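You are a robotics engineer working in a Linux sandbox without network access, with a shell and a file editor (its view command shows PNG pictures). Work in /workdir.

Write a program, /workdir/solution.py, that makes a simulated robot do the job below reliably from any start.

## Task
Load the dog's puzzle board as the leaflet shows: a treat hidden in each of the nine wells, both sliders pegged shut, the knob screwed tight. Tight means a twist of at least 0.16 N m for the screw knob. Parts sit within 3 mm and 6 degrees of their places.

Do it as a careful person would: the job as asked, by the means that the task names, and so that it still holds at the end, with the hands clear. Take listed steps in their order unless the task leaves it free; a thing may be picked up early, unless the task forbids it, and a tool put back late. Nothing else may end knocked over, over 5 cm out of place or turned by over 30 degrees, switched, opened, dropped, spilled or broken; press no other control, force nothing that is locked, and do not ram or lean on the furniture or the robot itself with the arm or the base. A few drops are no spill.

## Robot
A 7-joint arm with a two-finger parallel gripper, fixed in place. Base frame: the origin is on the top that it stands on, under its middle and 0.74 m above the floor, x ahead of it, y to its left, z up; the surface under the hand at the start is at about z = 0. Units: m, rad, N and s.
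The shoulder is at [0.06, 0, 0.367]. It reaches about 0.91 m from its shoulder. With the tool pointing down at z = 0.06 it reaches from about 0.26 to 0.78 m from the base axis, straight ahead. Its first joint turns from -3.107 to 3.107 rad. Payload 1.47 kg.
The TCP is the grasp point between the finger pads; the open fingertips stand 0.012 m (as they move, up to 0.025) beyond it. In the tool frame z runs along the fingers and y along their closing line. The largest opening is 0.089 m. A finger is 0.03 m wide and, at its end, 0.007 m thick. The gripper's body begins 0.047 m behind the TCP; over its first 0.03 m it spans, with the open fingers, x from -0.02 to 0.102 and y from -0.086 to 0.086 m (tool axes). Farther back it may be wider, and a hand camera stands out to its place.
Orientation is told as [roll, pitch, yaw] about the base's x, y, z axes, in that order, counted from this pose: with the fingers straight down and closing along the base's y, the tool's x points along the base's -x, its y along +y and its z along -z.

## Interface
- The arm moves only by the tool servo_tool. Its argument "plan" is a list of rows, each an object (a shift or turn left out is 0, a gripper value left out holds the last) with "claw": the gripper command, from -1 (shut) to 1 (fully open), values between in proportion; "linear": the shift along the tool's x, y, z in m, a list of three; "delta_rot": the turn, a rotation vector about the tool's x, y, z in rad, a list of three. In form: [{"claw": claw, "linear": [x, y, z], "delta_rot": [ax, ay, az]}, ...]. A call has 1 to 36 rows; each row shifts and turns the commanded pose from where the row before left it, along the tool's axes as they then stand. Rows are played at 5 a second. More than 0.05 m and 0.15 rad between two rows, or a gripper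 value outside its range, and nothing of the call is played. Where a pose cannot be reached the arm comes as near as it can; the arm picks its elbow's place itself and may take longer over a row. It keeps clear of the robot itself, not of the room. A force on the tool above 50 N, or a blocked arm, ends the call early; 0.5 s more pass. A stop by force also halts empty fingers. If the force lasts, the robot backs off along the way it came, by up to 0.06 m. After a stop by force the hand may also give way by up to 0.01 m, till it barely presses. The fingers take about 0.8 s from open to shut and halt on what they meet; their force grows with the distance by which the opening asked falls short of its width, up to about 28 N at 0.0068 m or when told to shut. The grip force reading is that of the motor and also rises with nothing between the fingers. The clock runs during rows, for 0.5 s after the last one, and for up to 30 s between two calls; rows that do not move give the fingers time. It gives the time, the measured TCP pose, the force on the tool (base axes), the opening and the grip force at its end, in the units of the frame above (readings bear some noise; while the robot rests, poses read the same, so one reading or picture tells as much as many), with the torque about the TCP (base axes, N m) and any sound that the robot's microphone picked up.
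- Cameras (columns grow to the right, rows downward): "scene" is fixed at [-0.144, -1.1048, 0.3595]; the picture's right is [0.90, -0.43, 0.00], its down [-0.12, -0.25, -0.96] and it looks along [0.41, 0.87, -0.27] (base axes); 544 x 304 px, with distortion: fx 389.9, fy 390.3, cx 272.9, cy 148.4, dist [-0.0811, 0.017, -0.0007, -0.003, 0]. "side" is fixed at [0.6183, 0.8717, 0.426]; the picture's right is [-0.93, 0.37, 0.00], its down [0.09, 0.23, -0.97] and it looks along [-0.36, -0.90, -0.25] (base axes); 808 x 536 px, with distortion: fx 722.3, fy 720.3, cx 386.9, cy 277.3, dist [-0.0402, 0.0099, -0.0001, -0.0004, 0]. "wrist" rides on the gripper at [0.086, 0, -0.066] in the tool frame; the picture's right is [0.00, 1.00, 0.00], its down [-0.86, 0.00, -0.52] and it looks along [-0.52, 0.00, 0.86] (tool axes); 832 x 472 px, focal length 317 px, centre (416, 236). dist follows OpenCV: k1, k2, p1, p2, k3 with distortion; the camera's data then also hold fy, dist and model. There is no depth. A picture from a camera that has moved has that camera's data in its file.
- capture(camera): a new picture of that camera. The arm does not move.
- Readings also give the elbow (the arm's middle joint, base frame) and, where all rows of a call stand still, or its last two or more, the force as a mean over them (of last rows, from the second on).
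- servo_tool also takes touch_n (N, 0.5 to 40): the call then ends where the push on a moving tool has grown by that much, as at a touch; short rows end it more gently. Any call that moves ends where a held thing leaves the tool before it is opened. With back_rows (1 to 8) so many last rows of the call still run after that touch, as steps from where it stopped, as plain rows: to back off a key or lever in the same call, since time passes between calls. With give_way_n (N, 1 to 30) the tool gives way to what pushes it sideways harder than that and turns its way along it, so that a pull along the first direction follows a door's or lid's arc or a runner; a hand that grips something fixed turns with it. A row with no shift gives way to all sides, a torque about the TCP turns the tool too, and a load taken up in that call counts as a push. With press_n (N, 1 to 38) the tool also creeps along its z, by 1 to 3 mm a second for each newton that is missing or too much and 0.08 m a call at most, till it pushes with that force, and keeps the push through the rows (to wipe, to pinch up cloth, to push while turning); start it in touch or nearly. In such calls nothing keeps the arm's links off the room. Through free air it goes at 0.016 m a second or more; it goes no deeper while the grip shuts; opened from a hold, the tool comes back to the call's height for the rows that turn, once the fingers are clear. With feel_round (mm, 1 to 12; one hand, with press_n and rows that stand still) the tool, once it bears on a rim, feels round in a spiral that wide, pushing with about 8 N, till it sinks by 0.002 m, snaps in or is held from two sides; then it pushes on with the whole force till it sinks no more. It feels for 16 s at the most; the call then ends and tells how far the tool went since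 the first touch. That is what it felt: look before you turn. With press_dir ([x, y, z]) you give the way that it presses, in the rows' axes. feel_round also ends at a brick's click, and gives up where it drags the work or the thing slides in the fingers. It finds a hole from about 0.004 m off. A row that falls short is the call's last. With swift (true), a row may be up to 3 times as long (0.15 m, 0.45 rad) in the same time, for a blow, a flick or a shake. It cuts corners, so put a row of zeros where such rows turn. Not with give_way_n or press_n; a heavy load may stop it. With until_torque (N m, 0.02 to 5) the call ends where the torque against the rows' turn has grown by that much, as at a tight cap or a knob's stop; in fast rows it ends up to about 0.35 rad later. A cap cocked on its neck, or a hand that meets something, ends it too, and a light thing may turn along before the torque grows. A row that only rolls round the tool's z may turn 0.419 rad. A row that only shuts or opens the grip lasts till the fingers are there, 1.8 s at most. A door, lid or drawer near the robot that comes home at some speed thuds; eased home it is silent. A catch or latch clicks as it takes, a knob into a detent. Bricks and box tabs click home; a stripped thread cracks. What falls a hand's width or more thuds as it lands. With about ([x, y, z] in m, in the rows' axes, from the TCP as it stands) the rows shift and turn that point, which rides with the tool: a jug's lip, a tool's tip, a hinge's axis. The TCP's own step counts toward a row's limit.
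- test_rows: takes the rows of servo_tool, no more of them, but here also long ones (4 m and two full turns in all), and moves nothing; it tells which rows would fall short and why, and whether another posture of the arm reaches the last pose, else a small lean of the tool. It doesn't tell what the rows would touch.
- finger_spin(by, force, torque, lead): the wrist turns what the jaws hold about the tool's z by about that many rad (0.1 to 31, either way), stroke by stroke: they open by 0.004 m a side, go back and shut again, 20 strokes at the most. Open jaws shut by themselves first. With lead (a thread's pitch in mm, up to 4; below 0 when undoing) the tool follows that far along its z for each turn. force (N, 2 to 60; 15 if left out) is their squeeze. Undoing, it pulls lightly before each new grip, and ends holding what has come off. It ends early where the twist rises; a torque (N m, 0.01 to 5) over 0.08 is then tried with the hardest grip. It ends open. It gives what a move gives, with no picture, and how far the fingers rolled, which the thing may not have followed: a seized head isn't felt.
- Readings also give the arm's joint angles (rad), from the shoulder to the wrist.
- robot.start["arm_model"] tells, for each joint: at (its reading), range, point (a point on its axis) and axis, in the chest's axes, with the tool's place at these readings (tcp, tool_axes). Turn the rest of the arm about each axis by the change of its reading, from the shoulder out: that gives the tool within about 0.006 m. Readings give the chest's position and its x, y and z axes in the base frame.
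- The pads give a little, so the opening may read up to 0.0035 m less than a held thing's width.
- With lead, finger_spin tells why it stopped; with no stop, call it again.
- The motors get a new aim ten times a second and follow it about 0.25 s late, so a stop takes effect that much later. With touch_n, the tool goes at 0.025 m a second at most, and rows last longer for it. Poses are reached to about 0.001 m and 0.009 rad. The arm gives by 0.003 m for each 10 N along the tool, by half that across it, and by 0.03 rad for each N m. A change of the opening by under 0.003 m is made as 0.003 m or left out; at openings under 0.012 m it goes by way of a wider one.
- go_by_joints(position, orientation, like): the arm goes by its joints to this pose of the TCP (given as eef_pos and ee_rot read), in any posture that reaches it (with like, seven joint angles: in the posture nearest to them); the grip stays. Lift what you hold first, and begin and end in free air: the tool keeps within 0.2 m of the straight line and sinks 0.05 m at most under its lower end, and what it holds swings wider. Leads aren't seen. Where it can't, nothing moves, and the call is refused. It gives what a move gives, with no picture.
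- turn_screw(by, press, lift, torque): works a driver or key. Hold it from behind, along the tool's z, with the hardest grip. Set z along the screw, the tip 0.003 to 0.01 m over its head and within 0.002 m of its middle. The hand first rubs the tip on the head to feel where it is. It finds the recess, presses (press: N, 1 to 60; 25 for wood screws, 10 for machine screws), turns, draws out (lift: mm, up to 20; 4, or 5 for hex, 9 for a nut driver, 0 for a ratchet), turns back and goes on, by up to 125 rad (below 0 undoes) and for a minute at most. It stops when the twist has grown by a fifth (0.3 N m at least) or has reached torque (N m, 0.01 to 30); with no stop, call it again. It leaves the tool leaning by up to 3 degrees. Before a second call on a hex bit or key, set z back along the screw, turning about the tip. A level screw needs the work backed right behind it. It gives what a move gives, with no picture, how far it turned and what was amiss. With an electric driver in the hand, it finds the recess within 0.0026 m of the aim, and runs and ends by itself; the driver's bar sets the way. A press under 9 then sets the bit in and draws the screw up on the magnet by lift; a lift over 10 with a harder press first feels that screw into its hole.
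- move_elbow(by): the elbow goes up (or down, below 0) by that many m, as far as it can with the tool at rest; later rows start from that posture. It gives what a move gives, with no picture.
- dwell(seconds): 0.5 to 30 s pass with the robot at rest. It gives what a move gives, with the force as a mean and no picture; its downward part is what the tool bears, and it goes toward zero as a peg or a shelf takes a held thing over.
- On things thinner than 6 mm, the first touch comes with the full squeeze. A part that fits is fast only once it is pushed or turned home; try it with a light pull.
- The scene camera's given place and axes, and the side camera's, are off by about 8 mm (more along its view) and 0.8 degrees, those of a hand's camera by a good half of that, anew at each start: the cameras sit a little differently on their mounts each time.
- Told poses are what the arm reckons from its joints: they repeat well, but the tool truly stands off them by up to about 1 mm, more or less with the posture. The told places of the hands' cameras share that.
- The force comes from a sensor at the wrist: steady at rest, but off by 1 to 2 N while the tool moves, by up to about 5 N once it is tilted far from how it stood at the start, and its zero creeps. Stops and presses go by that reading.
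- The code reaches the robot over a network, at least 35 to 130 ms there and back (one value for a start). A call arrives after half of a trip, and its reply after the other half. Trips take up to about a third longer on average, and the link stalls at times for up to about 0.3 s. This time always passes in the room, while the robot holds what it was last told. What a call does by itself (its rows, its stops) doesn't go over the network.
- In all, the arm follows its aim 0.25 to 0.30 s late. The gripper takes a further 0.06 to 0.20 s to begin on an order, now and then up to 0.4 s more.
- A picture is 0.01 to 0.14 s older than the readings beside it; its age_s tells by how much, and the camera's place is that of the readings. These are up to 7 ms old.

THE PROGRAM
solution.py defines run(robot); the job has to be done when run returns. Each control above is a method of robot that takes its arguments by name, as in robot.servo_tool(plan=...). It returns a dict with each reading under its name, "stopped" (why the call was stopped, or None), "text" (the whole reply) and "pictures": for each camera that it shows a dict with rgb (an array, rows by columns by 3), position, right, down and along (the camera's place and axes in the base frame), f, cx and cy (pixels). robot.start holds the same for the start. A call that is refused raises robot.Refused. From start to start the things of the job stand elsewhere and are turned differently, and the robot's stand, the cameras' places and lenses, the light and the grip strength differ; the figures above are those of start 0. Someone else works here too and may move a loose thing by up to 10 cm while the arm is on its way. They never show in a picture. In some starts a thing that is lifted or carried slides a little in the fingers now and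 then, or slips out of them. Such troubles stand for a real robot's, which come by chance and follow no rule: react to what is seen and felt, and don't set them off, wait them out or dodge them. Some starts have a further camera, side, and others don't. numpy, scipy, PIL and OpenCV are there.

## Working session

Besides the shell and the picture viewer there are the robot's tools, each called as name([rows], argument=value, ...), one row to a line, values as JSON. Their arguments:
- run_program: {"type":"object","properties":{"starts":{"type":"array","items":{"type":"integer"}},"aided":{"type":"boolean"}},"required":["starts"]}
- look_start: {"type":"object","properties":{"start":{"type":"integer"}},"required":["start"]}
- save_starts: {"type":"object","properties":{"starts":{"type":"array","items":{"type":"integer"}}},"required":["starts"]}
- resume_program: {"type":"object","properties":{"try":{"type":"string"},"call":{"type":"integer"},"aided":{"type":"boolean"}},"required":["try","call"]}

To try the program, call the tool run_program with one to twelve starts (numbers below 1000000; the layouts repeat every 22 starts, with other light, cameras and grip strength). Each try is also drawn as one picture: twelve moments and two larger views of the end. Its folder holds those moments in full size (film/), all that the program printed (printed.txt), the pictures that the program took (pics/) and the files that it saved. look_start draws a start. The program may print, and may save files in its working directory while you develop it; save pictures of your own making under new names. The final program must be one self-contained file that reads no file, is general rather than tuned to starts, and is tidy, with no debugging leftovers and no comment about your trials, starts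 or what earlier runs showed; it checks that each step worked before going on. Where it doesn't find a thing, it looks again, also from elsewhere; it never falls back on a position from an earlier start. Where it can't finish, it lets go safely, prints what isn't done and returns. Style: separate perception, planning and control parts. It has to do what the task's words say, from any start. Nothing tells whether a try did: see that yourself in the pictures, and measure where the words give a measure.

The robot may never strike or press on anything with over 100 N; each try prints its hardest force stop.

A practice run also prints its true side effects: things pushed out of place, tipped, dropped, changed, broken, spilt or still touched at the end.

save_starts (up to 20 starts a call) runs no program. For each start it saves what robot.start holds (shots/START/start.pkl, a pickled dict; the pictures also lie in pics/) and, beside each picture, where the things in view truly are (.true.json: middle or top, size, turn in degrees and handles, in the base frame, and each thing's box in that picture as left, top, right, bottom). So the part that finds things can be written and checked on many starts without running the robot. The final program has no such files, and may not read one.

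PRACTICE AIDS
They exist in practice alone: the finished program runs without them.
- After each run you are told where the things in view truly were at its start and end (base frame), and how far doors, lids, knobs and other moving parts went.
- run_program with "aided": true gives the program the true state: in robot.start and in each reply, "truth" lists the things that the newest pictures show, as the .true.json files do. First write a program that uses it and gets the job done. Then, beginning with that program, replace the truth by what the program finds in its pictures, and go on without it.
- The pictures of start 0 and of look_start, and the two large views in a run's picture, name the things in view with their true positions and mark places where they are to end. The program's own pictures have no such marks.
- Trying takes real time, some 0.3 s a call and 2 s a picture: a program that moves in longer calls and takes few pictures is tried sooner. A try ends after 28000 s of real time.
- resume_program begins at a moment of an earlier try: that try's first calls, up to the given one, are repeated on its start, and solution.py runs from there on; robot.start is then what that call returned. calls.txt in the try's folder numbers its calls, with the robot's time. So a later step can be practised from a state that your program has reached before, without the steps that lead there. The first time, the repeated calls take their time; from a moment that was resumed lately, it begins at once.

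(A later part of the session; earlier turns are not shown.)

```bash
cd /workdir && ls && wc -l src/*.py solution.py && cat dev.py && cat tools/build.sh && cat tools/devtail.py
```

```text
dev.py
pics
runs
shots
solution.py
src
start0
tools
   130 src/a_math.py
   200 src/b_models.py
   164 src/c_view.py
   211 src/d_board.py
   257 src/e_parts.py
   141 src/f_scene.py
   330 src/g_plan.py
    92 src/h_control.py
   528 src/i_job.py
  2129 solution.py
  4182 total
#!/bin/bash
cd /workdir
if [ "$1" = final ]; then cat src/*.py | grep -v '#DBG$' > solution.py; else cat src/*.py tools/devtail.py > solution.py; fi
python3 -c "import ast;ast.parse(open('solution.py').read())" && wc -l solution.py


# ---- development only ----
import pickle as _pickle, time as _time, traceback as _tb, os as _os, builtins as _b
np.set_printoptions(suppress=True, linewidth=200, precision=3)
_run = run
_LOG, _JOB, _STATES, _RESUME, _HOOK = [], [], {}, [], []
_look = Arm.look
def _logged_look(self):
    v = _look(self)
    c = self.calibration
    _LOG.append(dict(told=v.told, fix=c and (c.mount, c.gains), opening=self.opening, focal=v.focal, jpg=cv2.imencode('.png', v.rgb)[1], clock=self.reply['clock'], call=self.robot.n, truth=self.robot.truth,
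                     board=getattr(_JOB[0].scene, 'board', None) if _JOB else None, state=_state()))
    return v
Arm.look = _logged_look
def _state():
    if not _JOB: return None
    j = _JOB[0]; s = j.scene; c = j.arm.calibration
    return dict(lost=j.lost and KINDS.index(j.lost) + 1, fix=c and (c.mount, c.gains), bias=j.arm.bias, board=s.board, leaflet=s.leaflet, wall=s.wall and s.wall.pose, table=s.table, filled=[SEATS.index(x) for x in s.filled],
                loose=[(KINDS.index(t.kind), t.pose, t.misses, t.stray) for t in s.loose], last={KINDS.index(k): p for k, p in s.last_seen.items()},
                load=j.load and (KINDS.index(j.load.kind), j.load.held, j.load.opening), over=[(v.rgb, v.told, v.focal, v.opening) for v in s.overviews])
def _restore(j, d):
    s = j.scene; j.arm.calibration = Calibration(*d['fix']); j.arm.bias = d['bias']; j.arm.read(j.arm.reply)
    s.board, s.leaflet, s.table = d['board'], d['leaflet'], d['table']
    s.wall = None if d['wall'] is None else Prism(d['wall'], 3.0, 0.5, 0.0, 2.0)
    s.filled = [SEATS[i] for i in d['filled']]; s.loose = [Thing(KINDS[k], p, None, *m) for k, p, *m in d['loose']]
    s.last_seen = {KINDS[k]: p for k, p in d['last'].items()}
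    j.lost = d['lost'] and KINDS[d['lost'] - 1]
    j.load = d['load'] and Load(KINDS[d['load'][0]], *d['load'][1:])
    s.overviews = [View(dict(rgb=r, right=T[:3, 0], down=T[:3, 1], along=T[:3, 2], position=T[:3, 3], f=f[0], cx=416., cy=236.), o, j.arm.calibration) for r, T, f, o in d['over']]
_init = Job.__init__
def _logged_init(self, robot):
    _init(self, robot); _JOB.append(self)
    if robot.start['clock'] > 0:
        here = np.array(robot.start['eef_pos'])
        for r in _RESUME:
            S = _pickle.load(open(f'/workdir/runs/{r}/states.pkl', 'rb'))
            hit = [d for d in S.values() if abs(d['clock'] - robot.start['clock']) < 0.3 and norm(d['eef'] - here) < 0.002]
            if hit: _restore(self, hit[-1]); break
        else: raise RuntimeError('no state to resume')
Job.__init__ = _logged_init
class _Spy:
    def __init__(s, r):
        s.r = r; s.start = r.start; s.Refused = r.Refused; s.n = 0; s.f = open('trace.txt', 'w'); s.truth = None; s.last = r.start
    def __getattr__(s, name):
        def call(**k):
            if _JOB: _STATES[s.n] = dict(_state(), clock=s.last['clock'], eef=np.array(s.last['eef_pos']))
            for h in _HOOK: h(s, name, k)
            s.n += 1
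            try: r = getattr(s.r, name)(**k)
            except s.r.Refused as e:
                s.f.write(f'{s.n} {name} REFUSED {e}\n'); s.f.flush(); raise
            s.truth = r.get('truth')
            if 'eef_pos' in r: s.last = r
            a = {x: (len(y) if x == 'plan' else y) for x, y in k.items() if x != 'press_dir'}
            if 'plan' in k and 'claw' in k['plan'][0]: a['claw'] = round(k['plan'][0]['claw'], 2)
            t = ' | '.join(l for l in r['text'].split('\n') if not l.startswith(('chest', 'elbow', 'joints allow')))
            s.f.write(f"{s.n} {name} {a} -> {'pic %d %s' % (len(_LOG), r.get('opening')) if name == 'capture' else t}\n"); s.f.flush()
            return r
        return call
if _os.path.exists('/workdir/dev.py'): exec(open('/workdir/dev.py').read())
def run(robot):
    spy = _Spy(robot); t0 = _time.time(); c0 = _time.process_time(); shown = []
    lf = open('log.txt', 'w')
    def p(*a):
        line = f'[{spy.n} p{len(_LOG) - 1}] ' + ' '.join(map(str, a))
        lf.write(line + '\n'); lf.flush(); spy.f.write('### ' + line + '\n')
        if str(a[0]).startswith(('SETBACK', 'Setback', 'Not done', 'Done', 'Stopped')):
            shown.append(1)
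            if len(shown) < 9 or 'one' in str(a[0])[:8]: _b.print(line[:110])
    globals()['print'] = p
    try: _run(spy)
    except Exception: _b.print(_tb.format_exc()[-900:])
    finally:
        _pickle.dump(_LOG, open('views.pkl', 'wb')); _pickle.dump(_STATES, open('states.pkl', 'wb'))
        _b.print('real', round(_time.time() - t0), 'cpu', round(_time.process_time() - c0))
```

```bash
cd /workdir && cat src/a_math.py src/b_models.py
```

```text
"""Loads the dog's treat puzzle in the order that its leaflet shows.

Parts of this file: geometry, models, perception, planning, control, the job.
Poses are 4 x 4 matrices in the base frame; units are m, rad and N.
"""
import itertools
from collections import Counter
from dataclasses import dataclass, replace

import cv2
import numpy as np
from scipy.ndimage import map_coordinates
from scipy.spatial.transform import Rotation


class Setback(Exception):
    """A step went wrong in a way that another attempt may mend."""


# =============================================================================
# Geometry
# =============================================================================

UP = np.array([0.0, 0.0, 1.0])
HEADINGS = np.arange(24) * np.pi / 12


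def shift(x=0.0, y=0.0, z=0.0):
    pose = np.eye(4)
    pose[:3, 3] = x, y, z
    return pose


def turn(x=0.0, y=0.0, z=0.0):
    pose = np.eye(4)
    pose[:3, :3] = cv2.Rodrigues(np.array([x, y, z], float))[0]
    return pose


def flat_pose(x, y, z, yaw):
    return shift(x, y, z) @ turn(z=yaw)


def motion(x):
    """A pose from three shifts and a rotation vector."""
    return shift(*x[:3]) @ turn(*x[3:])


def inverse(pose):
    out = np.eye(4)
    out[:3, :3] = pose[:3, :3].T
    out[:3, 3] = -pose[:3, :3].T @ pose[:3, 3]
    return out


def apply(pose, points):
    return np.asarray(points) @ pose[:3, :3].T + pose[:3, 3]


def rotvec(pose):
    return Rotation.from_matrix(pose[:3, :3]).as_rotvec()


def yaw_of(pose):
    return float(np.arctan2(pose[1, 0], pose[0, 0]))


def levelled(pose, z=0.0):
    return flat_pose(pose[0, 3], pose[1, 3], z, yaw_of(pose))


def tilt_of(pose):
    """The angle between the pose's z axis and straight up."""
    return float(np.arccos(np.clip(pose[2, 2], -1, 1)))


def wrap(angle, period=2 * np.pi):
    return (angle + period / 2) % period - period / 2


def norm(vector):
    return float(np.linalg.norm(vector))


def unit(vectors):
    return vectors / (np.linalg.norm(vectors, axis=-1, keepdims=True) + 1e-9)


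def gap(a, b):
    """The level distance between two poses."""
    return norm(a[:2, 3] - b[:2, 3])


def ring(radius, z, count=36):
    angles = np.arange(count) * 2 * np.pi / count
    return np.c_[radius * np.cos(angles), radius * np.sin(angles), np.full(count, z)]


def lathe(*profile):
    """The corners of a convex turned body, from (radius, z) pairs."""
    return np.vstack([ring(radius, z) for radius, z in profile])


def cuboid(xs, ys, zs):
    return np.array(list(itertools.product(xs, ys, zs)), float)


def bevelled_box(half_x, half_y, height, bevel):
    """The corners of a box that stands on z = 0 and has its edges broken."""
    cuts = bevel * (1 - np.eye(3))
    return np.vstack([cuboid((cx - half_x, half_x - cx), (cy - half_y, half_y - cy), (cz, height - cz))
                      for cx, cy, cz in cuts])


def box_distance(points, low, high):
    """Signed distance from points to a box with its edges along the axes."""
    out = np.maximum(np.asarray(low) - points, points - np.asarray(high))
    return np.linalg.norm(np.maximum(out, 0), axis=-1) + np.minimum(out.max(axis=-1), 0)


def robust_fit(residuals, start, scale, spread, rounds=4):
    """Gauss-Newton with Cauchy weights; spread is each unknown's prior deviation from zero."""
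    x, spread = np.array(start, float), np.asarray(spread, float)
    for _ in range(rounds):
        r = residuals(x)
        jac = np.stack([(residuals(x + 1e-5 * e) - r) / 1e-5 for e in np.eye(len(x))], axis=1)
        weight = 1 / (1 + (r / scale) ** 2)
        normal = jac.T @ (jac * weight[:, None]) + np.diag(spread ** -2)
        x -= np.linalg.solve(normal, jac.T @ (weight * r) + x / spread ** 2)
    return x


# =============================================================================
# Models: the robot's hand, the board and the parts
# =============================================================================

WORK_AREA = ((-0.35, 1.0), (-0.95, 0.95))
CAMERA_MOUNT = shift(0.0863, 0, -0.0665) @ turn(y=-0.5433) @ turn(z=np.pi / 2)
FULL_OPENING = 0.0889


def tip_reach(opening):
    """How far the fingertips stand beyond the TCP: the fingers swing on 55 mm links."""
    return float(np.sqrt(0.055 ** 2 - (0.0355 - (FULL_OPENING - opening) / 2) ** 2) - 0.030)


def finger_hulls(opening):
    """The fingers as the camera sees them, as convex bodies in the tool frame."""
    inner, tip, hulls = opening / 2, tip_reach(opening), []
    for s in (-1, 1):
        def slab(half_x, near, far, front, back):
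            return cuboid((-half_x, half_x), (s * (inner + near), s * (inner + far)), (tip - front, tip - back))

        hulls += [slab(0.015, 0, 0.007, 0.0005, 0.045), slab(0.015, 0.005, 0.0105, 0.014, 0.055),
                  np.vstack([slab(0.02, 0.004, 0.018, 0.034, 0.065),
                             cuboid((-0.015, 0.015), (s * 0.02, s * (inner + 0.046)), (tip - 0.075,))])]
    return hulls


BOARD_HALF = (0.160, 0.105)
BOARD_TOP = 0.037
WOOD_COLOUR = np.array([1.22, 1.0, 0.735])
MIDDLE_WELLS = ((-0.036, -0.004), (0.036, -0.004))
CUP_SEATS = ((-0.064, 0.066), (0.0, 0.066), (0.064, 0.066))
POCKETS = ((-0.045, -0.068), (0.045, -0.068))
CHANNELS = (-0.126, 0.126)
CHANNEL_ENDS = (-0.0569, 0.0529)
CHANNEL_FLOOR, POCKET_FLOOR, CUP_FLOOR = 0.027, 0.029, 0.026
RAIL_TOP = 0.0398
POST = (0.0, -0.004)
POST_TOP = 0.062
THREAD_LENGTH, THREAD_PITCH = 0.0075, 0.00125
WELL_RADIUS = 0.0143

LEAFLET_HALF_WIDTH, LEAFLET_LENGTH, LEAFLET_LEAN = 0.210, 0.302, 0.52


@dataclass
class Prism:
    """An obstacle: a box along its pose's z axis, its upright edges rounded by corner."""
    pose: np.ndarray
    half_x: float
    half_y: float
    bottom: float
    top: float
    corner: float = 0.0

    def distance(self, points):
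        local = (points - self.pose[:3, 3]) @ self.pose[:3, :3]
        dx = np.abs(local[..., 0]) - self.half_x + self.corner
        dy = np.abs(local[..., 1]) - self.half_y + self.corner
        side = np.hypot(np.maximum(dx, 0), np.maximum(dy, 0)) + np.minimum(np.maximum(dx, dy), 0) - self.corner
        dz = np.maximum(self.bottom - local[..., 2], local[..., 2] - self.top)
        return np.hypot(np.maximum(side, 0), np.maximum(dz, 0)) + np.minimum(np.maximum(side, dz), 0)

    def at(self, pose):
        return Prism(pose @ self.pose, self.half_x, self.half_y, self.bottom, self.top, self.corner)

    def corners(self):
        if self.corner:
            return apply(self.pose, lathe((self.half_x, self.bottom), (self.half_x, self.top)))
        return apply(self.pose, cuboid((-self.half_x, self.half_x), (-self.half_y, self.half_y), (self.bottom, self.top)))


def cylinder(radius, bottom, top, x=0.0, y=0.0):
    return Prism(shift(x, y), radius, radius, bottom, top, radius)


SHOULDER = np.array([0.06, 0.0, 0.367])
TABLE = Prism(np.eye(4), 3.0, 3.0, -1.0, 0.0)
ROBOT_PLATE = Prism(shift(-0.02, 0.045), 0.155, 0.176, 0.066, 0.099)
ROBOT_FOOT = cylinder(0.12, 0.0, 0.07)
ROBOT_COLUMN = cylinder(0.065, 0.10, 0.30, *SHOULDER[:2])
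BOARD_SLAB = Prism(np.eye(4), *BOARD_HALF, 0.0, BOARD_TOP)
RAILS = [Prism(shift(x + side * 0.022, 0.032), 0.006, 0.026, BOARD_TOP, RAIL_TOP) for x in CHANNELS for side in (-1, 1)]
BOARD_BODY = [BOARD_SLAB, cylinder(0.004, BOARD_TOP, POST_TOP, *POST)] + RAILS
LEAFLET_BODY = Prism(turn(x=-LEAFLET_LEAN) @ shift(y=0.04), LEAFLET_HALF_WIDTH + 0.008, 0.046, -0.01, LEAFLET_LENGTH + 0.008)


@dataclass(eq=False)
class Kind:
    """A sort of part. Its frame has the origin under its middle as it stands upright."""
    name: str
    hulls: list
    bodies: list
    period: float  # the turn about z after which it looks the same; 0 for a round part
    widths: tuple  # what the jaws close on: one value if that is round, else along y and along x
    tips: float  # the height of the fingertips in a grip
    lowest_tip: float  # no corner of a leaning finger may go lower
    pinches: tuple  # where else it may be held, as (along the jaws' width, height)
    steady: float  # the tilt from which it surely drops back upright
    bore: float = 0.0

    @property
    def corners(self):
        return np.vstack(self.hulls)

    @property
    def height(self):
        return self.corners[:, 2].max()

    def at(self, pose):
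        return [apply(pose, hull) for hull in self.hulls]


def upright_box(half_x, half_y, height):
    return Prism(np.eye(4), half_x, half_y, 0.0, height)


TREAT = Kind("treat", [bevelled_box(0.008, 0.008, 0.016, 0.0017)], [upright_box(0.008, 0.008, 0.016)],
             np.pi / 2, (0.016, 0.016), 0.0085, 0.002, ((0, 0.009), (0, 0.012), (0, 0.0135)), 0.3)
SLIDER = Kind("slider", [bevelled_box(0.0205, 0.0205, 0.0085, 0.0009), lathe((0.008, 0.0085), (0.008, 0.030), (0.007, 0.031))],
              [upright_box(0.0205, 0.0205, 0.0085), cylinder(0.008, 0.0, 0.031)], np.pi / 2, (0.016,), 0.016, 0.0155,
              ((0, 0.021), (0, 0.026)), 0.7)
PEG = Kind("peg", [lathe((0.0068, 0.0), (0.0079, 0.0011), (0.0079, 0.049), (0.007, 0.050))],
           [cylinder(0.0079, 0.0, 0.050)], 0.0, (0.0158,), 0.036, 0.035, ((0, 0.025), (0, 0.034), (0, 0.043)), 0.03)
BAR = Kind("bar", [bevelled_box(0.055, 0.018, 0.012, 0.0012)], [upright_box(0.055, 0.018, 0.012)],
           np.pi, (0.036, None), 0.004, 0.0025, tuple((x, 0.007) for x in (0, -0.03, 0.03, -0.047, 0.047)), 0.5, 0.0047)
KNOB = Kind("knob", [lathe((0.0147, 0.0055), (0.0147, 0.0153)), lathe((0.008, 0.0), (0.008, 0.0055))],
            [cylinder(0.0147, 0.0, 0.0153)], 0.0, (0.0294,), 0.0055, 0.003, ((0, 0.0105),), 0.25)
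BLOCK = Kind("block", [bevelled_box(0.0305, 0.0175, 0.026, 0.0012)], [upright_box(0.0305, 0.0175, 0.026)],
             np.pi, (0.035, 0.061), 0.012, 0.0105, ((0, 0.006), (0, 0.013), (0, 0.020)), 0.5)
CUP = Kind("cup", [lathe((0.020, 0.0), (0.0219, 0.0019), (0.0219, 0.024), (0.019, 0.028)),
                   lathe((0.008, 0.028), (0.008, 0.048))],
           [cylinder(0.0219, 0.0, 0.028), cylinder(0.008, 0.0, 0.048)], 0.0, (0.016,), 0.032, 0.030,
           ((0, 0.039), (0, 0.044)), 0.55)
KINDS = (CUP, BLOCK, BAR, SLIDER, PEG, KNOB, TREAT)
TRAY_FLOOR = 0.004


@dataclass(eq=False)
class Thing:
    """A loose part, with the view that last showed it and the number of failed attempts to take it."""
    kind: Kind
    pose: np.ndarray
    seen_in: object = None
    misses: int = 0
    stray: bool = False  # it doesn't simply stand on the table, so one view can't place it


@dataclass(eq=False)
class Seat:
    """A part's place, in the board's frame. It goes in at the height rim and comes to rest at floor."""
    name: str
    kind: Kind
    x: float
    y: float
    rim: float
    floor: float
    keyed: bool = False  # the part has to be turned as the board is
    slide: float = 0.0  # how far along y from its place the part goes in

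    def home(self):
        return shift(self.x, self.y, self.floor)

    def entry(self, z):
        return shift(self.x, self.y + self.slide, z)

    def turns(self):
        """The indices into HEADINGS by which the part may be turned in its place."""
        return range(0, len(HEADINGS), int(round(self.kind.period / HEADINGS[1])) if self.keyed else 1)


SEATS = (
    [Seat("treat under a slider", TREAT, x, 0.030, CHANNEL_FLOOR, 0.008) for x in CHANNELS]
    + [Seat("treat under the bar", TREAT, x, y, BOARD_TOP, 0.018) for x, y in MIDDLE_WELLS]
    + [Seat("treat under a block", TREAT, x, y, POCKET_FLOOR, 0.010) for x, y in POCKETS]
    + [Seat("treat under a cup", TREAT, x, y, CUP_FLOOR, 0.021) for x, y in CUP_SEATS]
    + [Seat("slider", SLIDER, x, 0.0305, BOARD_TOP, CHANNEL_FLOOR, True, -0.056) for x in CHANNELS]
    + [Seat("peg", PEG, x, -0.003, CHANNEL_FLOOR, 0.011) for x in CHANNELS]
    + [Seat("bar", BAR, *POST, POST_TOP, BOARD_TOP, True), Seat("knob", KNOB, *POST, POST_TOP, 0.049)]
    + [Seat("block", BLOCK, x, y, BOARD_TOP, POCKET_FLOOR, True) for x, y in POCKETS]
    + [Seat("cup", CUP, x, y, BOARD_TOP, CUP_FLOOR) for x, y in CUP_SEATS])


RECESSES = ([cylinder(WELL_RADIUS, seat.floor, 1, seat.x, seat.y) for seat in SEATS if seat.kind is TREAT]
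            + [cylinder(0.0223, CUP_FLOOR, 1, x, y) for x, y in CUP_SEATS]
            + [Prism(shift(x, y), 0.0309, 0.0179, POCKET_FLOOR, 1) for x, y in POCKETS]
            + [Prism(shift(x, np.mean(CHANNEL_ENDS)), 0.0209, np.ptp(CHANNEL_ENDS) / 2, CHANNEL_FLOOR, 1) for x in CHANNELS])


@dataclass
class CarvedBoard:
    """The board's slab as an obstacle, with its recesses left free."""
    pose: np.ndarray
    top: float = BOARD_TOP

    def distance(self, points):
        local = apply(inverse(self.pose), points)
        return np.max([BOARD_SLAB.distance(local)] + [-recess.distance(local) for recess in RECESSES], axis=0)
```

```bash
cd /workdir && cat src/h_control.py src/f_scene.py
```

```text
# =============================================================================
# Control: the arm, the jaws and the hand's camera
# =============================================================================

class Arm:
    """Turns poses into the robot's rows and keeps its latest readings."""

    def __init__(self, robot):
        self.robot = robot
        self.calibration = None
        self.bias = np.zeros(3)
        self.read(robot.start)

    def read(self, reply):
        self.reply = reply
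        self.tool = shift(*(reply["eef_pos"] + self.bias))
        self.tool[:3, :3] = Rotation.from_euler("xyz", reply["ee_rot"]).as_matrix() @ np.diag([-1.0, 1.0, -1.0])
        self.opening = reply["opening"]
        self.force = np.array(reply["contact_force"], float)
        self.stopped = reply["stopped"]

    def rows(self, poses):
        steps = [inverse(a) @ b for a, b in zip([self.tool] + poses, poses)]
        return [{"linear": step[:3, 3].tolist(), "delta_rot": rotvec(step).tolist()} for step in steps]

    def can_follow(self, poses):
        stride = int(np.ceil(len(poses) / 36))
        return "every row is in reach" in self.robot.test_rows(plan=self.rows(poses[::-stride][::-1]))["text"]

    def follow(self, poses, opening=None, **options):
        """Plays the poses as rows. Tells whether the tool got to the last one unhindered."""
        for first in range(0, len(poses), 36):
            part = poses[first:first + 36]
            plan = self.rows(part)
            if opening is not None:
                plan[0]["claw"] = float(np.clip(2 * opening / FULL_OPENING - 1, -1, 1))
            self.read(self.robot.servo_tool(plan=plan, **options))
            error = inverse(part[-1]) @ self.tool
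            if self.stopped or norm(error[:3, 3]) > 0.007 or norm(rotvec(error)) > 0.03:
                return False
        return True

    def line(self, goal, step=0.04, **options):
        return self.follow(straight(self.tool, goal, step), **options)

    def settle(self, goal):
        """Goes to a nearby pose and takes out what the joints' play leaves over."""
        self.line(goal, 0.02)
        for _ in range(2):
            if gap(goal, self.tool) > 0.0005:
                self.follow([goal])

    def jaws(self, opening):
        self.follow([self.tool], opening)

    def feel(self, force, radius):
        """Presses straight down and feels round for an opening."""
        down = (self.tool[:3, :3].T @ -UP).tolist()
        self.follow([self.tool] * 3, press_n=force, feel_round=radius * 1000, press_dir=down)

    def roll(self, angle, step, **options):
        """Turns the tool about its own axis."""
        count = int(np.ceil(abs(angle) / step))
        return self.follow([self.tool @ turn(z=angle * (k + 1) / count) for k in range(count)], **options)

    def spin(self, angle, torque):
        self.read(self.robot.finger_spin(by=angle, force=20, torque=torque, lead=THREAD_PITCH * 1000))

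    def lift_elbow(self):
        """Brings the elbow back up where it has swung out to the side."""
        if arm_chain(self.tool[None])[2][0, 2] - self.reply["elbow"][2] > 0.02 and reach_strain(self.tool[None])[0] < 0.1:
            try:
                self.read(self.robot.move_elbow(by=0.2))
            except self.robot.Refused:
                pass

    def change_posture(self, goal):
        """Goes to the goal by the joints, ending with the elbow up and the last joint near its middle."""
        angles = Rotation.from_matrix(goal[:3, :3] @ np.diag([-1.0, 1.0, -1.0])).as_euler("xyz")
        like = [polar(goal[:3, 3])[1], -0.3, 0.0, 2.2, 0.0, 1.0, -float(swivel(goal))]
        self.read(self.robot.go_by_joints(position=goal[:3, 3].tolist(), orientation=angles.tolist(), like=like))

    def look(self):
        """A picture of the hand's camera; the camera's pose is the steadier reading of the tool's, too."""
        reply = self.robot.capture(camera="wrist")
        self.opening = reply.get("opening", self.opening)
        view = View(reply["pictures"]["wrist"], self.opening, self.calibration)
        self.bias = view.tool[:3, 3] - self.reply["eef_pos"]
        self.tool = view.tool
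        return view


# =============================================================================
# Perception: what is known about the table
# =============================================================================

class Scene:
    def __init__(self):
        self.board = self.leaflet = self.wall = self.table = None
        self.loose = []
        self.filled = []
        self.last_seen = {}  # for each kind, where one of them went missing
        self.overviews = []

    def parts(self, kind):
        return [thing for thing in self.loose if thing.kind is kind]

    def forget(self, thing):
        self.loose.remove(thing)
        self.last_seen[thing.kind] = thing.pose[:3, 3]

    def obstacles(self, but=None, carved=False):
        found = [TABLE, ROBOT_PLATE, ROBOT_FOOT, ROBOT_COLUMN]
        if self.board is not None:
            found += [CarvedBoard(self.board) if carved and body is BOARD_SLAB else body.at(self.board) for body in BOARD_BODY]
        found += [] if self.leaflet is None else [LEAFLET_BODY.at(self.leaflet)]
        found += [] if self.wall is None else [self.wall]
        found += [body.at(self.board @ seat.home()) for seat in self.filled for body in seat.kind.bodies]
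        return found + [body.at(t.pose) for t in self.loose if t is not but for body in t.kind.bodies]

    def map_room(self, views):
        self.overviews = views
        self.leaflet = find_leaflet(views, self.board)
        self.table, border = find_table(views)
        self.wall = find_wall(self.table, border, self.board)

    def table_points(self, spacing, inset):
        """A grid of points on the table, so far inside its edges."""
        grid = cuboid(np.arange(*WORK_AREA[0], spacing), np.arange(*WORK_AREA[1], spacing), (0.0,))
        return grid[polygon_distance(grid[:, :2], self.table) < -inset]

    def bare_points(self, room):
        """Points of the table with that much bare top round them."""
        points = self.table_points(0.03, room)
        discs = points[:, None] + np.vstack([ring(room, 0, 16), ring(room / 2, 0, 8)])
        bare = np.zeros(discs.shape[:2], bool)
        for view in self.overviews:
            pixels = view.project(discs)
            bare |= view.inside(pixels) & view.lookup(is_table(view), pixels)
        low = [o for o in self.obstacles() if o is not TABLE]
        return points[bare.all(1) & (np.min([o.distance(points + (0, 0, 0.01)) for o in low], axis=0) > room)]

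    def fixtures(self, view):
        """The pixels that the robot and the leaflet cover."""
        hulls = [body.corners() for body in (ROBOT_PLATE, ROBOT_FOOT, ROBOT_COLUMN)]
        if self.leaflet is not None:
            hulls.append(LEAFLET_BODY.at(self.leaflet).corners())
        return view.fingers | view.silhouette(hulls, 2)

    def covers(self, view, board, but=None):
        """The pixels that the parts on the board cover."""
        seats = [seat for seat in self.filled if seat.kind is not TREAT and seat is not but]
        return view.silhouette([hull for seat in seats for hull in seat.kind.at(board @ seat.home())], 4)

    def track_board(self, view, hidden):
        """The board as this view has it, or None; a shift of the board is taken over."""
        hidden = hidden | self.fixtures(view)
        if board_edges(view, self.board, 2, hidden).sought < 90 and is_wood(view).mean() < 0.08:
            return None
        board = find_board(view, self.board, lambda pose: hidden | self.covers(view, pose))
        if board is not None:
            self.board = levelled(board)
        return board

    def shows_filled(self, view, board, seat):
        if seat.kind is TREAT:
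            return holds_treat(view, board, seat, view.fingers)
        above = [s for s in self.filled if s.floor + s.kind.height > seat.floor + 0.013 and s.kind is not seat.kind]
        hulls = [hull for s in above for hull in s.kind.at(board @ s.home())]
        hulls += [rail.at(board).corners() for rail in RAILS if seat.kind is SLIDER]
        return holds_part(view, board, seat, view.fingers | view.silhouette(hulls, 2) & ~colour_of(view, seat.kind))

    def floor_finder(self, view):
        """A function that tells the height of what is under a part at a pixel: the board, the tray or the table."""
        table = is_table(view)

        def floor_at(pixel, kind):
            if BOARD_SLAB.at(self.board).distance(view.on_plane(pixel, BOARD_TOP + 0.005)) < 0.006:
                return BOARD_TOP
            around = view.project(view.on_plane(pixel, 0.01) + ring(0.022, 0.0))
            return TRAY_FLOOR if kind is TREAT and view.lookup(table, around).mean() < 0.5 else 0.0

        return floor_at

    def explained(self, view, things):
        """The pixels that the fixtures, the parts in their seats and these things account for."""
        hulls = [hull for thing in things for hull in thing.kind.at(thing.pose)]
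        hulls += [apply(self.board @ seat.home(), lathe((WELL_RADIUS, 0), (WELL_RADIUS, TREAT.height)))
                  for seat in self.filled if seat.kind is TREAT]
        return self.fixtures(view) | self.covers(view, self.board) | view.silhouette(hulls, 3)

    def unexplained(self, view, kind, known):
        """The patches of a kind's colour over the table that none of the known things accounts for."""
        return [(mask, place) for mask, place in patches(view, kind, self.explained(view, known), self.floor_finder(view))
                if polygon_distance(place[None, :2], self.table) < 0.02]

    def notice(self, view, hidden):
        """Brings the things that stand on the table up to date: adds, moves and forgets them."""
        hidden = hidden | self.fixtures(view)
        for thing in [thing for thing in self.loose if thing.stray]:
            shown, coloured = coverage(view, thing.kind, thing.pose, hidden)
            if shown > 0.7 and coloured < 0.2:
                self.forget(thing)
            elif shown > 0.3 and coloured > 0.55:
                thing.seen_in = view
            hidden = hidden | view.silhouette(thing.kind.at(thing.pose), 4)
        hidden = hidden | self.covers(view, self.board) | view.silhouette([BOARD_SLAB.at(self.board).corners()], 1)
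        floor_at = self.floor_finder(view)
        for kind in KINDS:
            found = [pose for pose in find_parts(view, kind, hidden, floor_at) if self.plausible(view, kind, pose)]
            poses = list(found)
            for thing in [thing for thing in self.parts(kind) if not thing.stray]:
                shown, coloured = coverage(view, kind, thing.pose, hidden)
                distances = [gap(pose, thing.pose) for pose in poses]
                if min(distances, default=1) < 0.016:
                    pose = poses.pop(int(np.argmin(distances)))
                    change = wrap(yaw_of(pose) - yaw_of(thing.pose), kind.period) if kind.period else 0.0
                    thing.pose, thing.seen_in = flat_pose(*pose[:3, 3], yaw_of(thing.pose) + change), view
                elif shown > 0.7 and coloured < 0.3 or any(gap(pose, thing.pose) < 0.016 for pose in found):
                    self.forget(thing)
            self.loose += [Thing(kind, pose, view) for pose in poses]
            hidden = hidden | view.silhouette([hull for t in self.parts(kind) for hull in kind.at(t.pose)], 2)

    def plausible(self, view, kind, pose):
        """Whether a find is near enough and on the table; the knob, dark as any shadow, needs table round it."""
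        if polygon_distance(pose[None, :2, 3], self.table) > 0.02 or norm(pose[:3, 3] - view.eye) > 0.7:
            return False
        if kind is KNOB:
            around = view.project(apply(pose, ring(0.03, 0.0)))
            return view.lookup(is_table(view), around)[~view.lookup(view.fingers, around)].sum() > 0.35 * len(around)
        return pose[2, 3] < BOARD_TOP and (kind is not BLOCK or bone_shown(view, pose) > -0.7)
```

```bash
cd /workdir && sed -n 1,290p src/i_job.py
```

```text
# =============================================================================
# Control: moving and looking with the scene in mind
# =============================================================================

HIGH = 0.40


@dataclass(eq=False)
class Load:
    """The part in the hand, its pose in the tool's frame, the jaws' opening on it and the failures with it."""
    kind: Kind
    held: np.ndarray
    opening: float
    misses: int = 0


class Mover:
    """Gets the hand about without touching anything, and keeps the scene up to date."""

    def __init__(self, robot):
        self.arm = Arm(robot)
        self.scene = Scene()
        self.load = self.lost = None

    def balls(self, opening=None):
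        balls = [hand_balls(self.arm.opening)] + ([] if opening is None else [hand_balls(opening)])
        return np.vstack(balls + ([load_balls(self.load.kind, self.load.held)] if self.load else []))

    def travel(self, goal, opening=None):
        """Goes to a pose by a clear way. Tells whether there was one."""
        arm = self.arm
        for way in itertools.islice(routes(arm.tool, goal, self.balls(opening), self.scene.obstacles()), 0, 16, 2):
            if arm.can_follow(way):
                arrived = arm.follow(way, opening)
                self.check_load()
                if not arrived:
                    raise Setback(f"the arm stopped on its way ({arm.stopped})")
                arm.lift_elbow()
                return True
        return False

    def check_load(self):
        if self.load and self.arm.opening < self.load.opening - 0.006:
            kind, self.load = self.load.kind, None
            self.lose(kind, apply(self.arm.tool, (0, 0, 0.02)))
            raise Setback(f"the {kind.name} slipped out of the fingers")

    def lose(self, kind, place):
        """Notes a part that lies in an unknown way about there, to be looked for before anything else."""
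        self.scene.last_seen[kind] = place * (1, 1, 0)
        self.lost = kind

    def stand_off(self):
        """Goes high up, and there takes the arm's easiest posture."""
        arm = self.arm
        radius, azimuth = polar(arm.tool[:3, 3])
        for change in (0, 0.3, -0.3, 0.6, -0.6):
            goal = hand_pose(from_polar(np.clip(radius, 0.36, 0.42), azimuth + change, 0.34), azimuth + change, 0.2)
            if np.isfinite(pose_cost(goal[None], self.balls(), self.scene.obstacles(), 0.08)[0]) and self.travel(goal):
                arm.change_posture(goal)
                self.check_load()
                return

    def observe(self):
        """Takes a picture and learns from it. Gives the picture and the board as that has it."""
        view = self.arm.look()
        self.check_load()
        if not view.calibrated:
            return view, find_board(view, self.scene.board)
        hidden = np.zeros(view.shape, bool)
        if self.load:
            held = fit_held(view, self.load.kind, self.load.held)
            self.load.held = self.load.held if held is None else held
            hidden = view.silhouette(self.load.kind.at(view.tool @ self.load.held), 6)
        board = self.scene.track_board(view, hidden)
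        self.scene.notice(view, hidden)
        return view, board

    def look_at(self, target, distance, swivelled=None, lean=None):
        """Observes a place, if that can be done, with the hand about so swivelled and leaning."""
        def wish(pose):
            turning = 0.3 * abs(swivel(pose) - swivel(self.arm.tool)) if swivelled is None else 3 * abs(swivel(pose) - swivelled)
            return turning + (0 if lean is None else 6 * abs(hand_angles(pose)[1] - lean))

        opening = None if self.load else FULL_OPENING
        for pose in viewpoints(np.asarray(target, float), distance, self.balls(opening), self.scene.obstacles(), wish)[:4]:
            if self.travel(pose, opening):
                return self.observe()
        return None, None

    def search_board(self):
        """Looks down from high up, first at the start and then from farther along the table."""
        arm = self.arm
        radius, azimuth = polar(arm.tool[:3, 3])
        radius = np.clip(radius, 0.40, 0.48)
        arm.line(raised(arm.tool, max(0.0, HIGH - arm.tool[2, 3])), opening=FULL_OPENING)
        arm.change_posture(hand_pose(from_polar(radius, azimuth, HIGH), azimuth, 0.3))
        views, left = [], [azimuth + 0.4 * k for k in (1, -1, 2, -2, 3, -3, 4, -4)]
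        while True:
            views.append(arm.look())
            board = find_board(views[-1])
            if board is not None:
                return levelled(board), views
            table = find_table(views)[0]
            inward = [a for a in left if abs(a) < 2.4 and polygon_distance(from_polar(radius, a, 0)[None, :2], table) < -0.12]
            if not inward:
                raise Setback("the board isn't in sight")
            left.remove(inward[0])
            self.travel(hand_pose(from_polar(radius, inward[0], HIGH), inward[0], 0.3))

    def overview(self):
        """High views of the board and of the table beyond both its ends."""
        spots = [apply(self.scene.board, (x, 0.06, 0)) for x in (-0.27, 0.02, 0.33)]
        spots.sort(key=lambda spot: polar(spot)[1])
        if norm(spots[0] - self.arm.tool[:3, 3]) > norm(spots[-1] - self.arm.tool[:3, 3]):
            spots.reverse()
        views = []
        for radius, azimuth in map(polar, spots):
            lean = float(np.interp(radius, (0.25, 0.55), (0.2, 0.5)))
            if self.travel(hand_pose(from_polar(np.clip(radius + 0.06, 0.40, 0.60), azimuth, HIGH), azimuth, lean)):
                views.append(self.arm.look())
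        return views

    def survey(self):
        """Finds the board, the room's fixtures, the camera's calibration and the loose parts."""
        arm, scene = self.arm, self.scene
        scene.board, first = self.search_board()
        scene.map_room(first)
        seen = [(view, find_board(view, scene.board)) for view in self.overview()]
        scene.board = next((levelled(board) for _, board in seen[::-1] if board is not None), scene.board)
        scene.map_room(first + [view for view, _ in seen])
        for swivelled, distance in ((-1.7, 0.23), (0.0, 0.20), (1.7, 0.23)):
            seen.append(self.look_at(apply(scene.board, (0, 0.03, BOARD_TOP)), distance, swivelled, 0.0))
        sightings = [(view, board) for view, board in seen if board is not None]
        if len(sightings) < 4:
            raise Setback("the board wasn't seen from enough sides")
        calibration, board, errors = calibrate(sightings)
        print('calibrated', calibration.mount[:3, 3] * 1e3, calibration.gains, errors * 1e3)  #DBG
        if errors.max() > 0.0035:
            raise Setback("the board didn't stay in one place")
        arm.calibration, scene.board = calibration, board
        for view in first:
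            view.correct(calibration)
        for view in (view for view, _ in seen if view is not None):
            view.correct(calibration)
            scene.notice(view, view.fingers)
        print('loose', [len(scene.parts(k)) for k in KINDS])  #DBG

    def refind_board(self):
        """Looks for a board that isn't where it was, from higher up and from several sides."""
        for distance, swivelled in ((0.3, None), (0.38, 0.0), (0.38, 1.2), (0.38, -1.2)):
            if self.look_at(self.scene.board[:3, 3], distance, swivelled)[1] is not None:
                return
        raise Setback("the board isn't in sight")

    def search(self, kind):
        """Looks for one more part of a kind: first where one went missing, then all over the table."""
        scene = self.scene
        origin, known, tried = scene.last_seen.get(kind, scene.board[:3, 3]), list(scene.loose), []
        spots = sorted((p for p in scene.table_points(0.2, 0.0) if 0.15 < polar(p)[0] < 0.9), key=lambda p: norm(p - origin))
        for spot, swivelled in [(origin, None), (origin, 1.2), (origin, -1.2)] + [(spot, None) for spot in spots]:
            view, board = self.look_at(spot, 0.28, swivelled)
            if view is None:
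                continue
            for seat in [seat for seat in SEATS if seat.kind is kind and kind is not KNOB and seat not in scene.filled]:
                if board is not None and scene.shows_filled(view, board, seat):
                    scene.filled.append(seat)
                    return
            known = [thing for thing in scene.loose if thing in known or thing.kind is not kind]
            places = [thing.pose[:3, 3] for thing in scene.parts(kind) if thing not in known]
            places += sorted((place for _, place in scene.unexplained(view, kind, scene.loose)), key=lambda p: norm(p - origin))
            for place in places:
                if all(norm(place - other) > 0.025 for other in tried):
                    tried.append(place)
                    if self.examine(kind, place, known):
                        return
            if any(thing not in known for thing in scene.parts(kind)):
                return
        raise Setback(f"no {kind.name} is in sight")

    def examine(self, kind, place, known):
        """Looks at a place from several sides to learn how the part there lies. Tells whether one does."""
        scene, sights, masks = self.scene, [], []
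        start = np.copysign(1.4, swivel(self.arm.tool))
        for distance, swivelled in itertools.product((0.19, 0.26), (start, 0.0, -start)):
            view, _ = self.look_at(place, distance, swivelled, -0.1)
            found = [] if view is None else [p for p in scene.unexplained(view, kind, known) if norm(p[1] - place) < 0.04]
            if found:
                masks.append(min(found, key=lambda patch: norm(patch[1] - place))[0])
                sights.append((view, (scene.explained(view, known) | other_colours(view, kind)) & ~masks[-1]))
            elif view is not None and not masks and distance > 0.2:
                return False
            if len(sights) == 3:
                break
        if len(sights) < 2 or np.ptp([view.eye for view, _ in sights], axis=0).max() < 0.05:
            return False
        pose = fit_stray(kind, sights, masks, [TABLE, CarvedBoard(scene.board)])
        if pose is None:
            return False
        scene.loose = [t for t in scene.loose if t in known or gap(t.pose, pose) > 0.04]
        stands = tilt_of(pose) == 0 and pose[2, 3] < 0.002 + TRAY_FLOOR * (kind is TREAT)
        scene.loose.append(Thing(kind, pose, sights[-1][0], stray=not stands))
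        return True

    def confirm(self, seat):
        """Tells whether a seat is seen to hold its part, looking from other sides too if need be."""
        for swivelled in (None, 0.0, 1.3, -1.3):
            place = apply(self.scene.board, (seat.x, seat.y, BOARD_TOP))
            view, board = self.observe() if swivelled is None else self.look_at(place, 0.2, swivelled)
            if board is not None and self.scene.shows_filled(view, board, seat):
                return True
        return False


# =============================================================================
# Control: taking and putting
# =============================================================================

TWIST_NEEDED, TWIST_ASKED = 0.16, 0.22


class Handler(Mover):
    def take(self, grips):
        """Takes a thing by the first of these grips that the arm gets to. Tells whether there was one."""
        for grip in grips[:6]:
            if self.travel(grip.tool(HOVER), grip.width + JAW_PLAY):
                self.sight(grip.thing)
                self.close_on(grip)
                return True
        return False

    def sight(self, thing):
        """Measures the thing under the hand anew."""
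        expected, name = thing.pose, thing.kind.name
        view, _ = self.observe()
        if thing.seen_in is not view:
            for swivelled in (0.8, -0.8):
                view, _ = self.look_at(expected[:3, 3], 0.2, swivelled)
                if thing.seen_in is view or thing not in self.scene.loose:
                    break
            thing.misses += 1
            if thing in self.scene.loose and thing.seen_in is not view:
                self.scene.forget(thing)
            raise Setback(f"the {name} wasn't seen where it had been")
        print('  take', thing.pose[:3, 3], 'off', round(gap(expected, thing.pose) * 1e3, 1), round(np.degrees(norm(rotvec(inverse(expected) @ thing.pose)))), 'swivel/lean', round(swivel(view.tool), 2), round(hand_angles(view.tool)[1], 2), self.arm.reply['joint angles'])  #DBG
        if gap(expected, thing.pose) > 0.006 or norm(rotvec(inverse(expected) @ thing.pose)) > 0.2:
            raise Setback(f"the {name} lies otherwise than it seemed")

    def close_on(self, grip):
        arm, thing, kind = self.arm, grip.thing, grip.thing.kind

        def back_off(reason):
            thing.misses += 1
            arm.jaws(grip.width + JAW_PLAY)
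            arm.line(shift(*(grip.back * HOVER)) @ arm.tool, 0.02)
            raise Setback(reason)

        arm.line(grip.tool(kind.height - kind.tips + 0.008), 0.02)
        arm.line(grip.tool(), 0.005, touch_n=6)
        if (arm.tool - grip.tool())[:3, 3] @ grip.back > 0.003:
            back_off(f"the fingers met something at the {kind.name}")
        arm.jaws(0.0)
        offset = (inverse(arm.tool) @ grip.tool())[:3, 3]
        print('  gripped', arm.opening, arm.reply['grip_force'], offset * 1e3)  #DBG
        if not -0.0055 < arm.opening - grip.width < 0.002:
            back_off(f"the jaws didn't close on the {kind.name}")
        self.scene.loose.remove(thing)
        self.load = Load(kind, shift(offset[0], 0, offset[2]) @ inverse(squared(kind, grip.pose)), arm.opening)
        arm.line(shift(*(grip.back * HOVER)) @ arm.tool, 0.02)
        self.check_load()

    def let_go(self, back=UP):
        arm = self.arm
        opening, self.load = self.load.opening + 0.010, None
        arm.jaws(opening)
        arm.line(shift(*(unit(back + 0.3 * UP) * (HOVER + 0.005))) @ arm.tool, 0.02)

    def set_down(self):
        """Sets the load down on a free spot of the table, as upright as the grip allows."""
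        arm, scene, load = self.arm, self.scene, self.load
        tool, points = standing_pose(load.kind, load.held), scene.bare_points(0.075)
        places = resting_places(points, tool, arm.tool, self.balls(), scene.obstacles()) if len(points) else []
        place = next((place for place in places[:6] if self.travel(raised(place, 0.03))), None)
        if place is None:
            raise Setback(f"no way to set the {load.kind.name} down")
        self.observe()
        arm.line(raised(place, 0.012), 0.02)
        arm.line(raised(place, -0.008), 0.002, touch_n=3)
```

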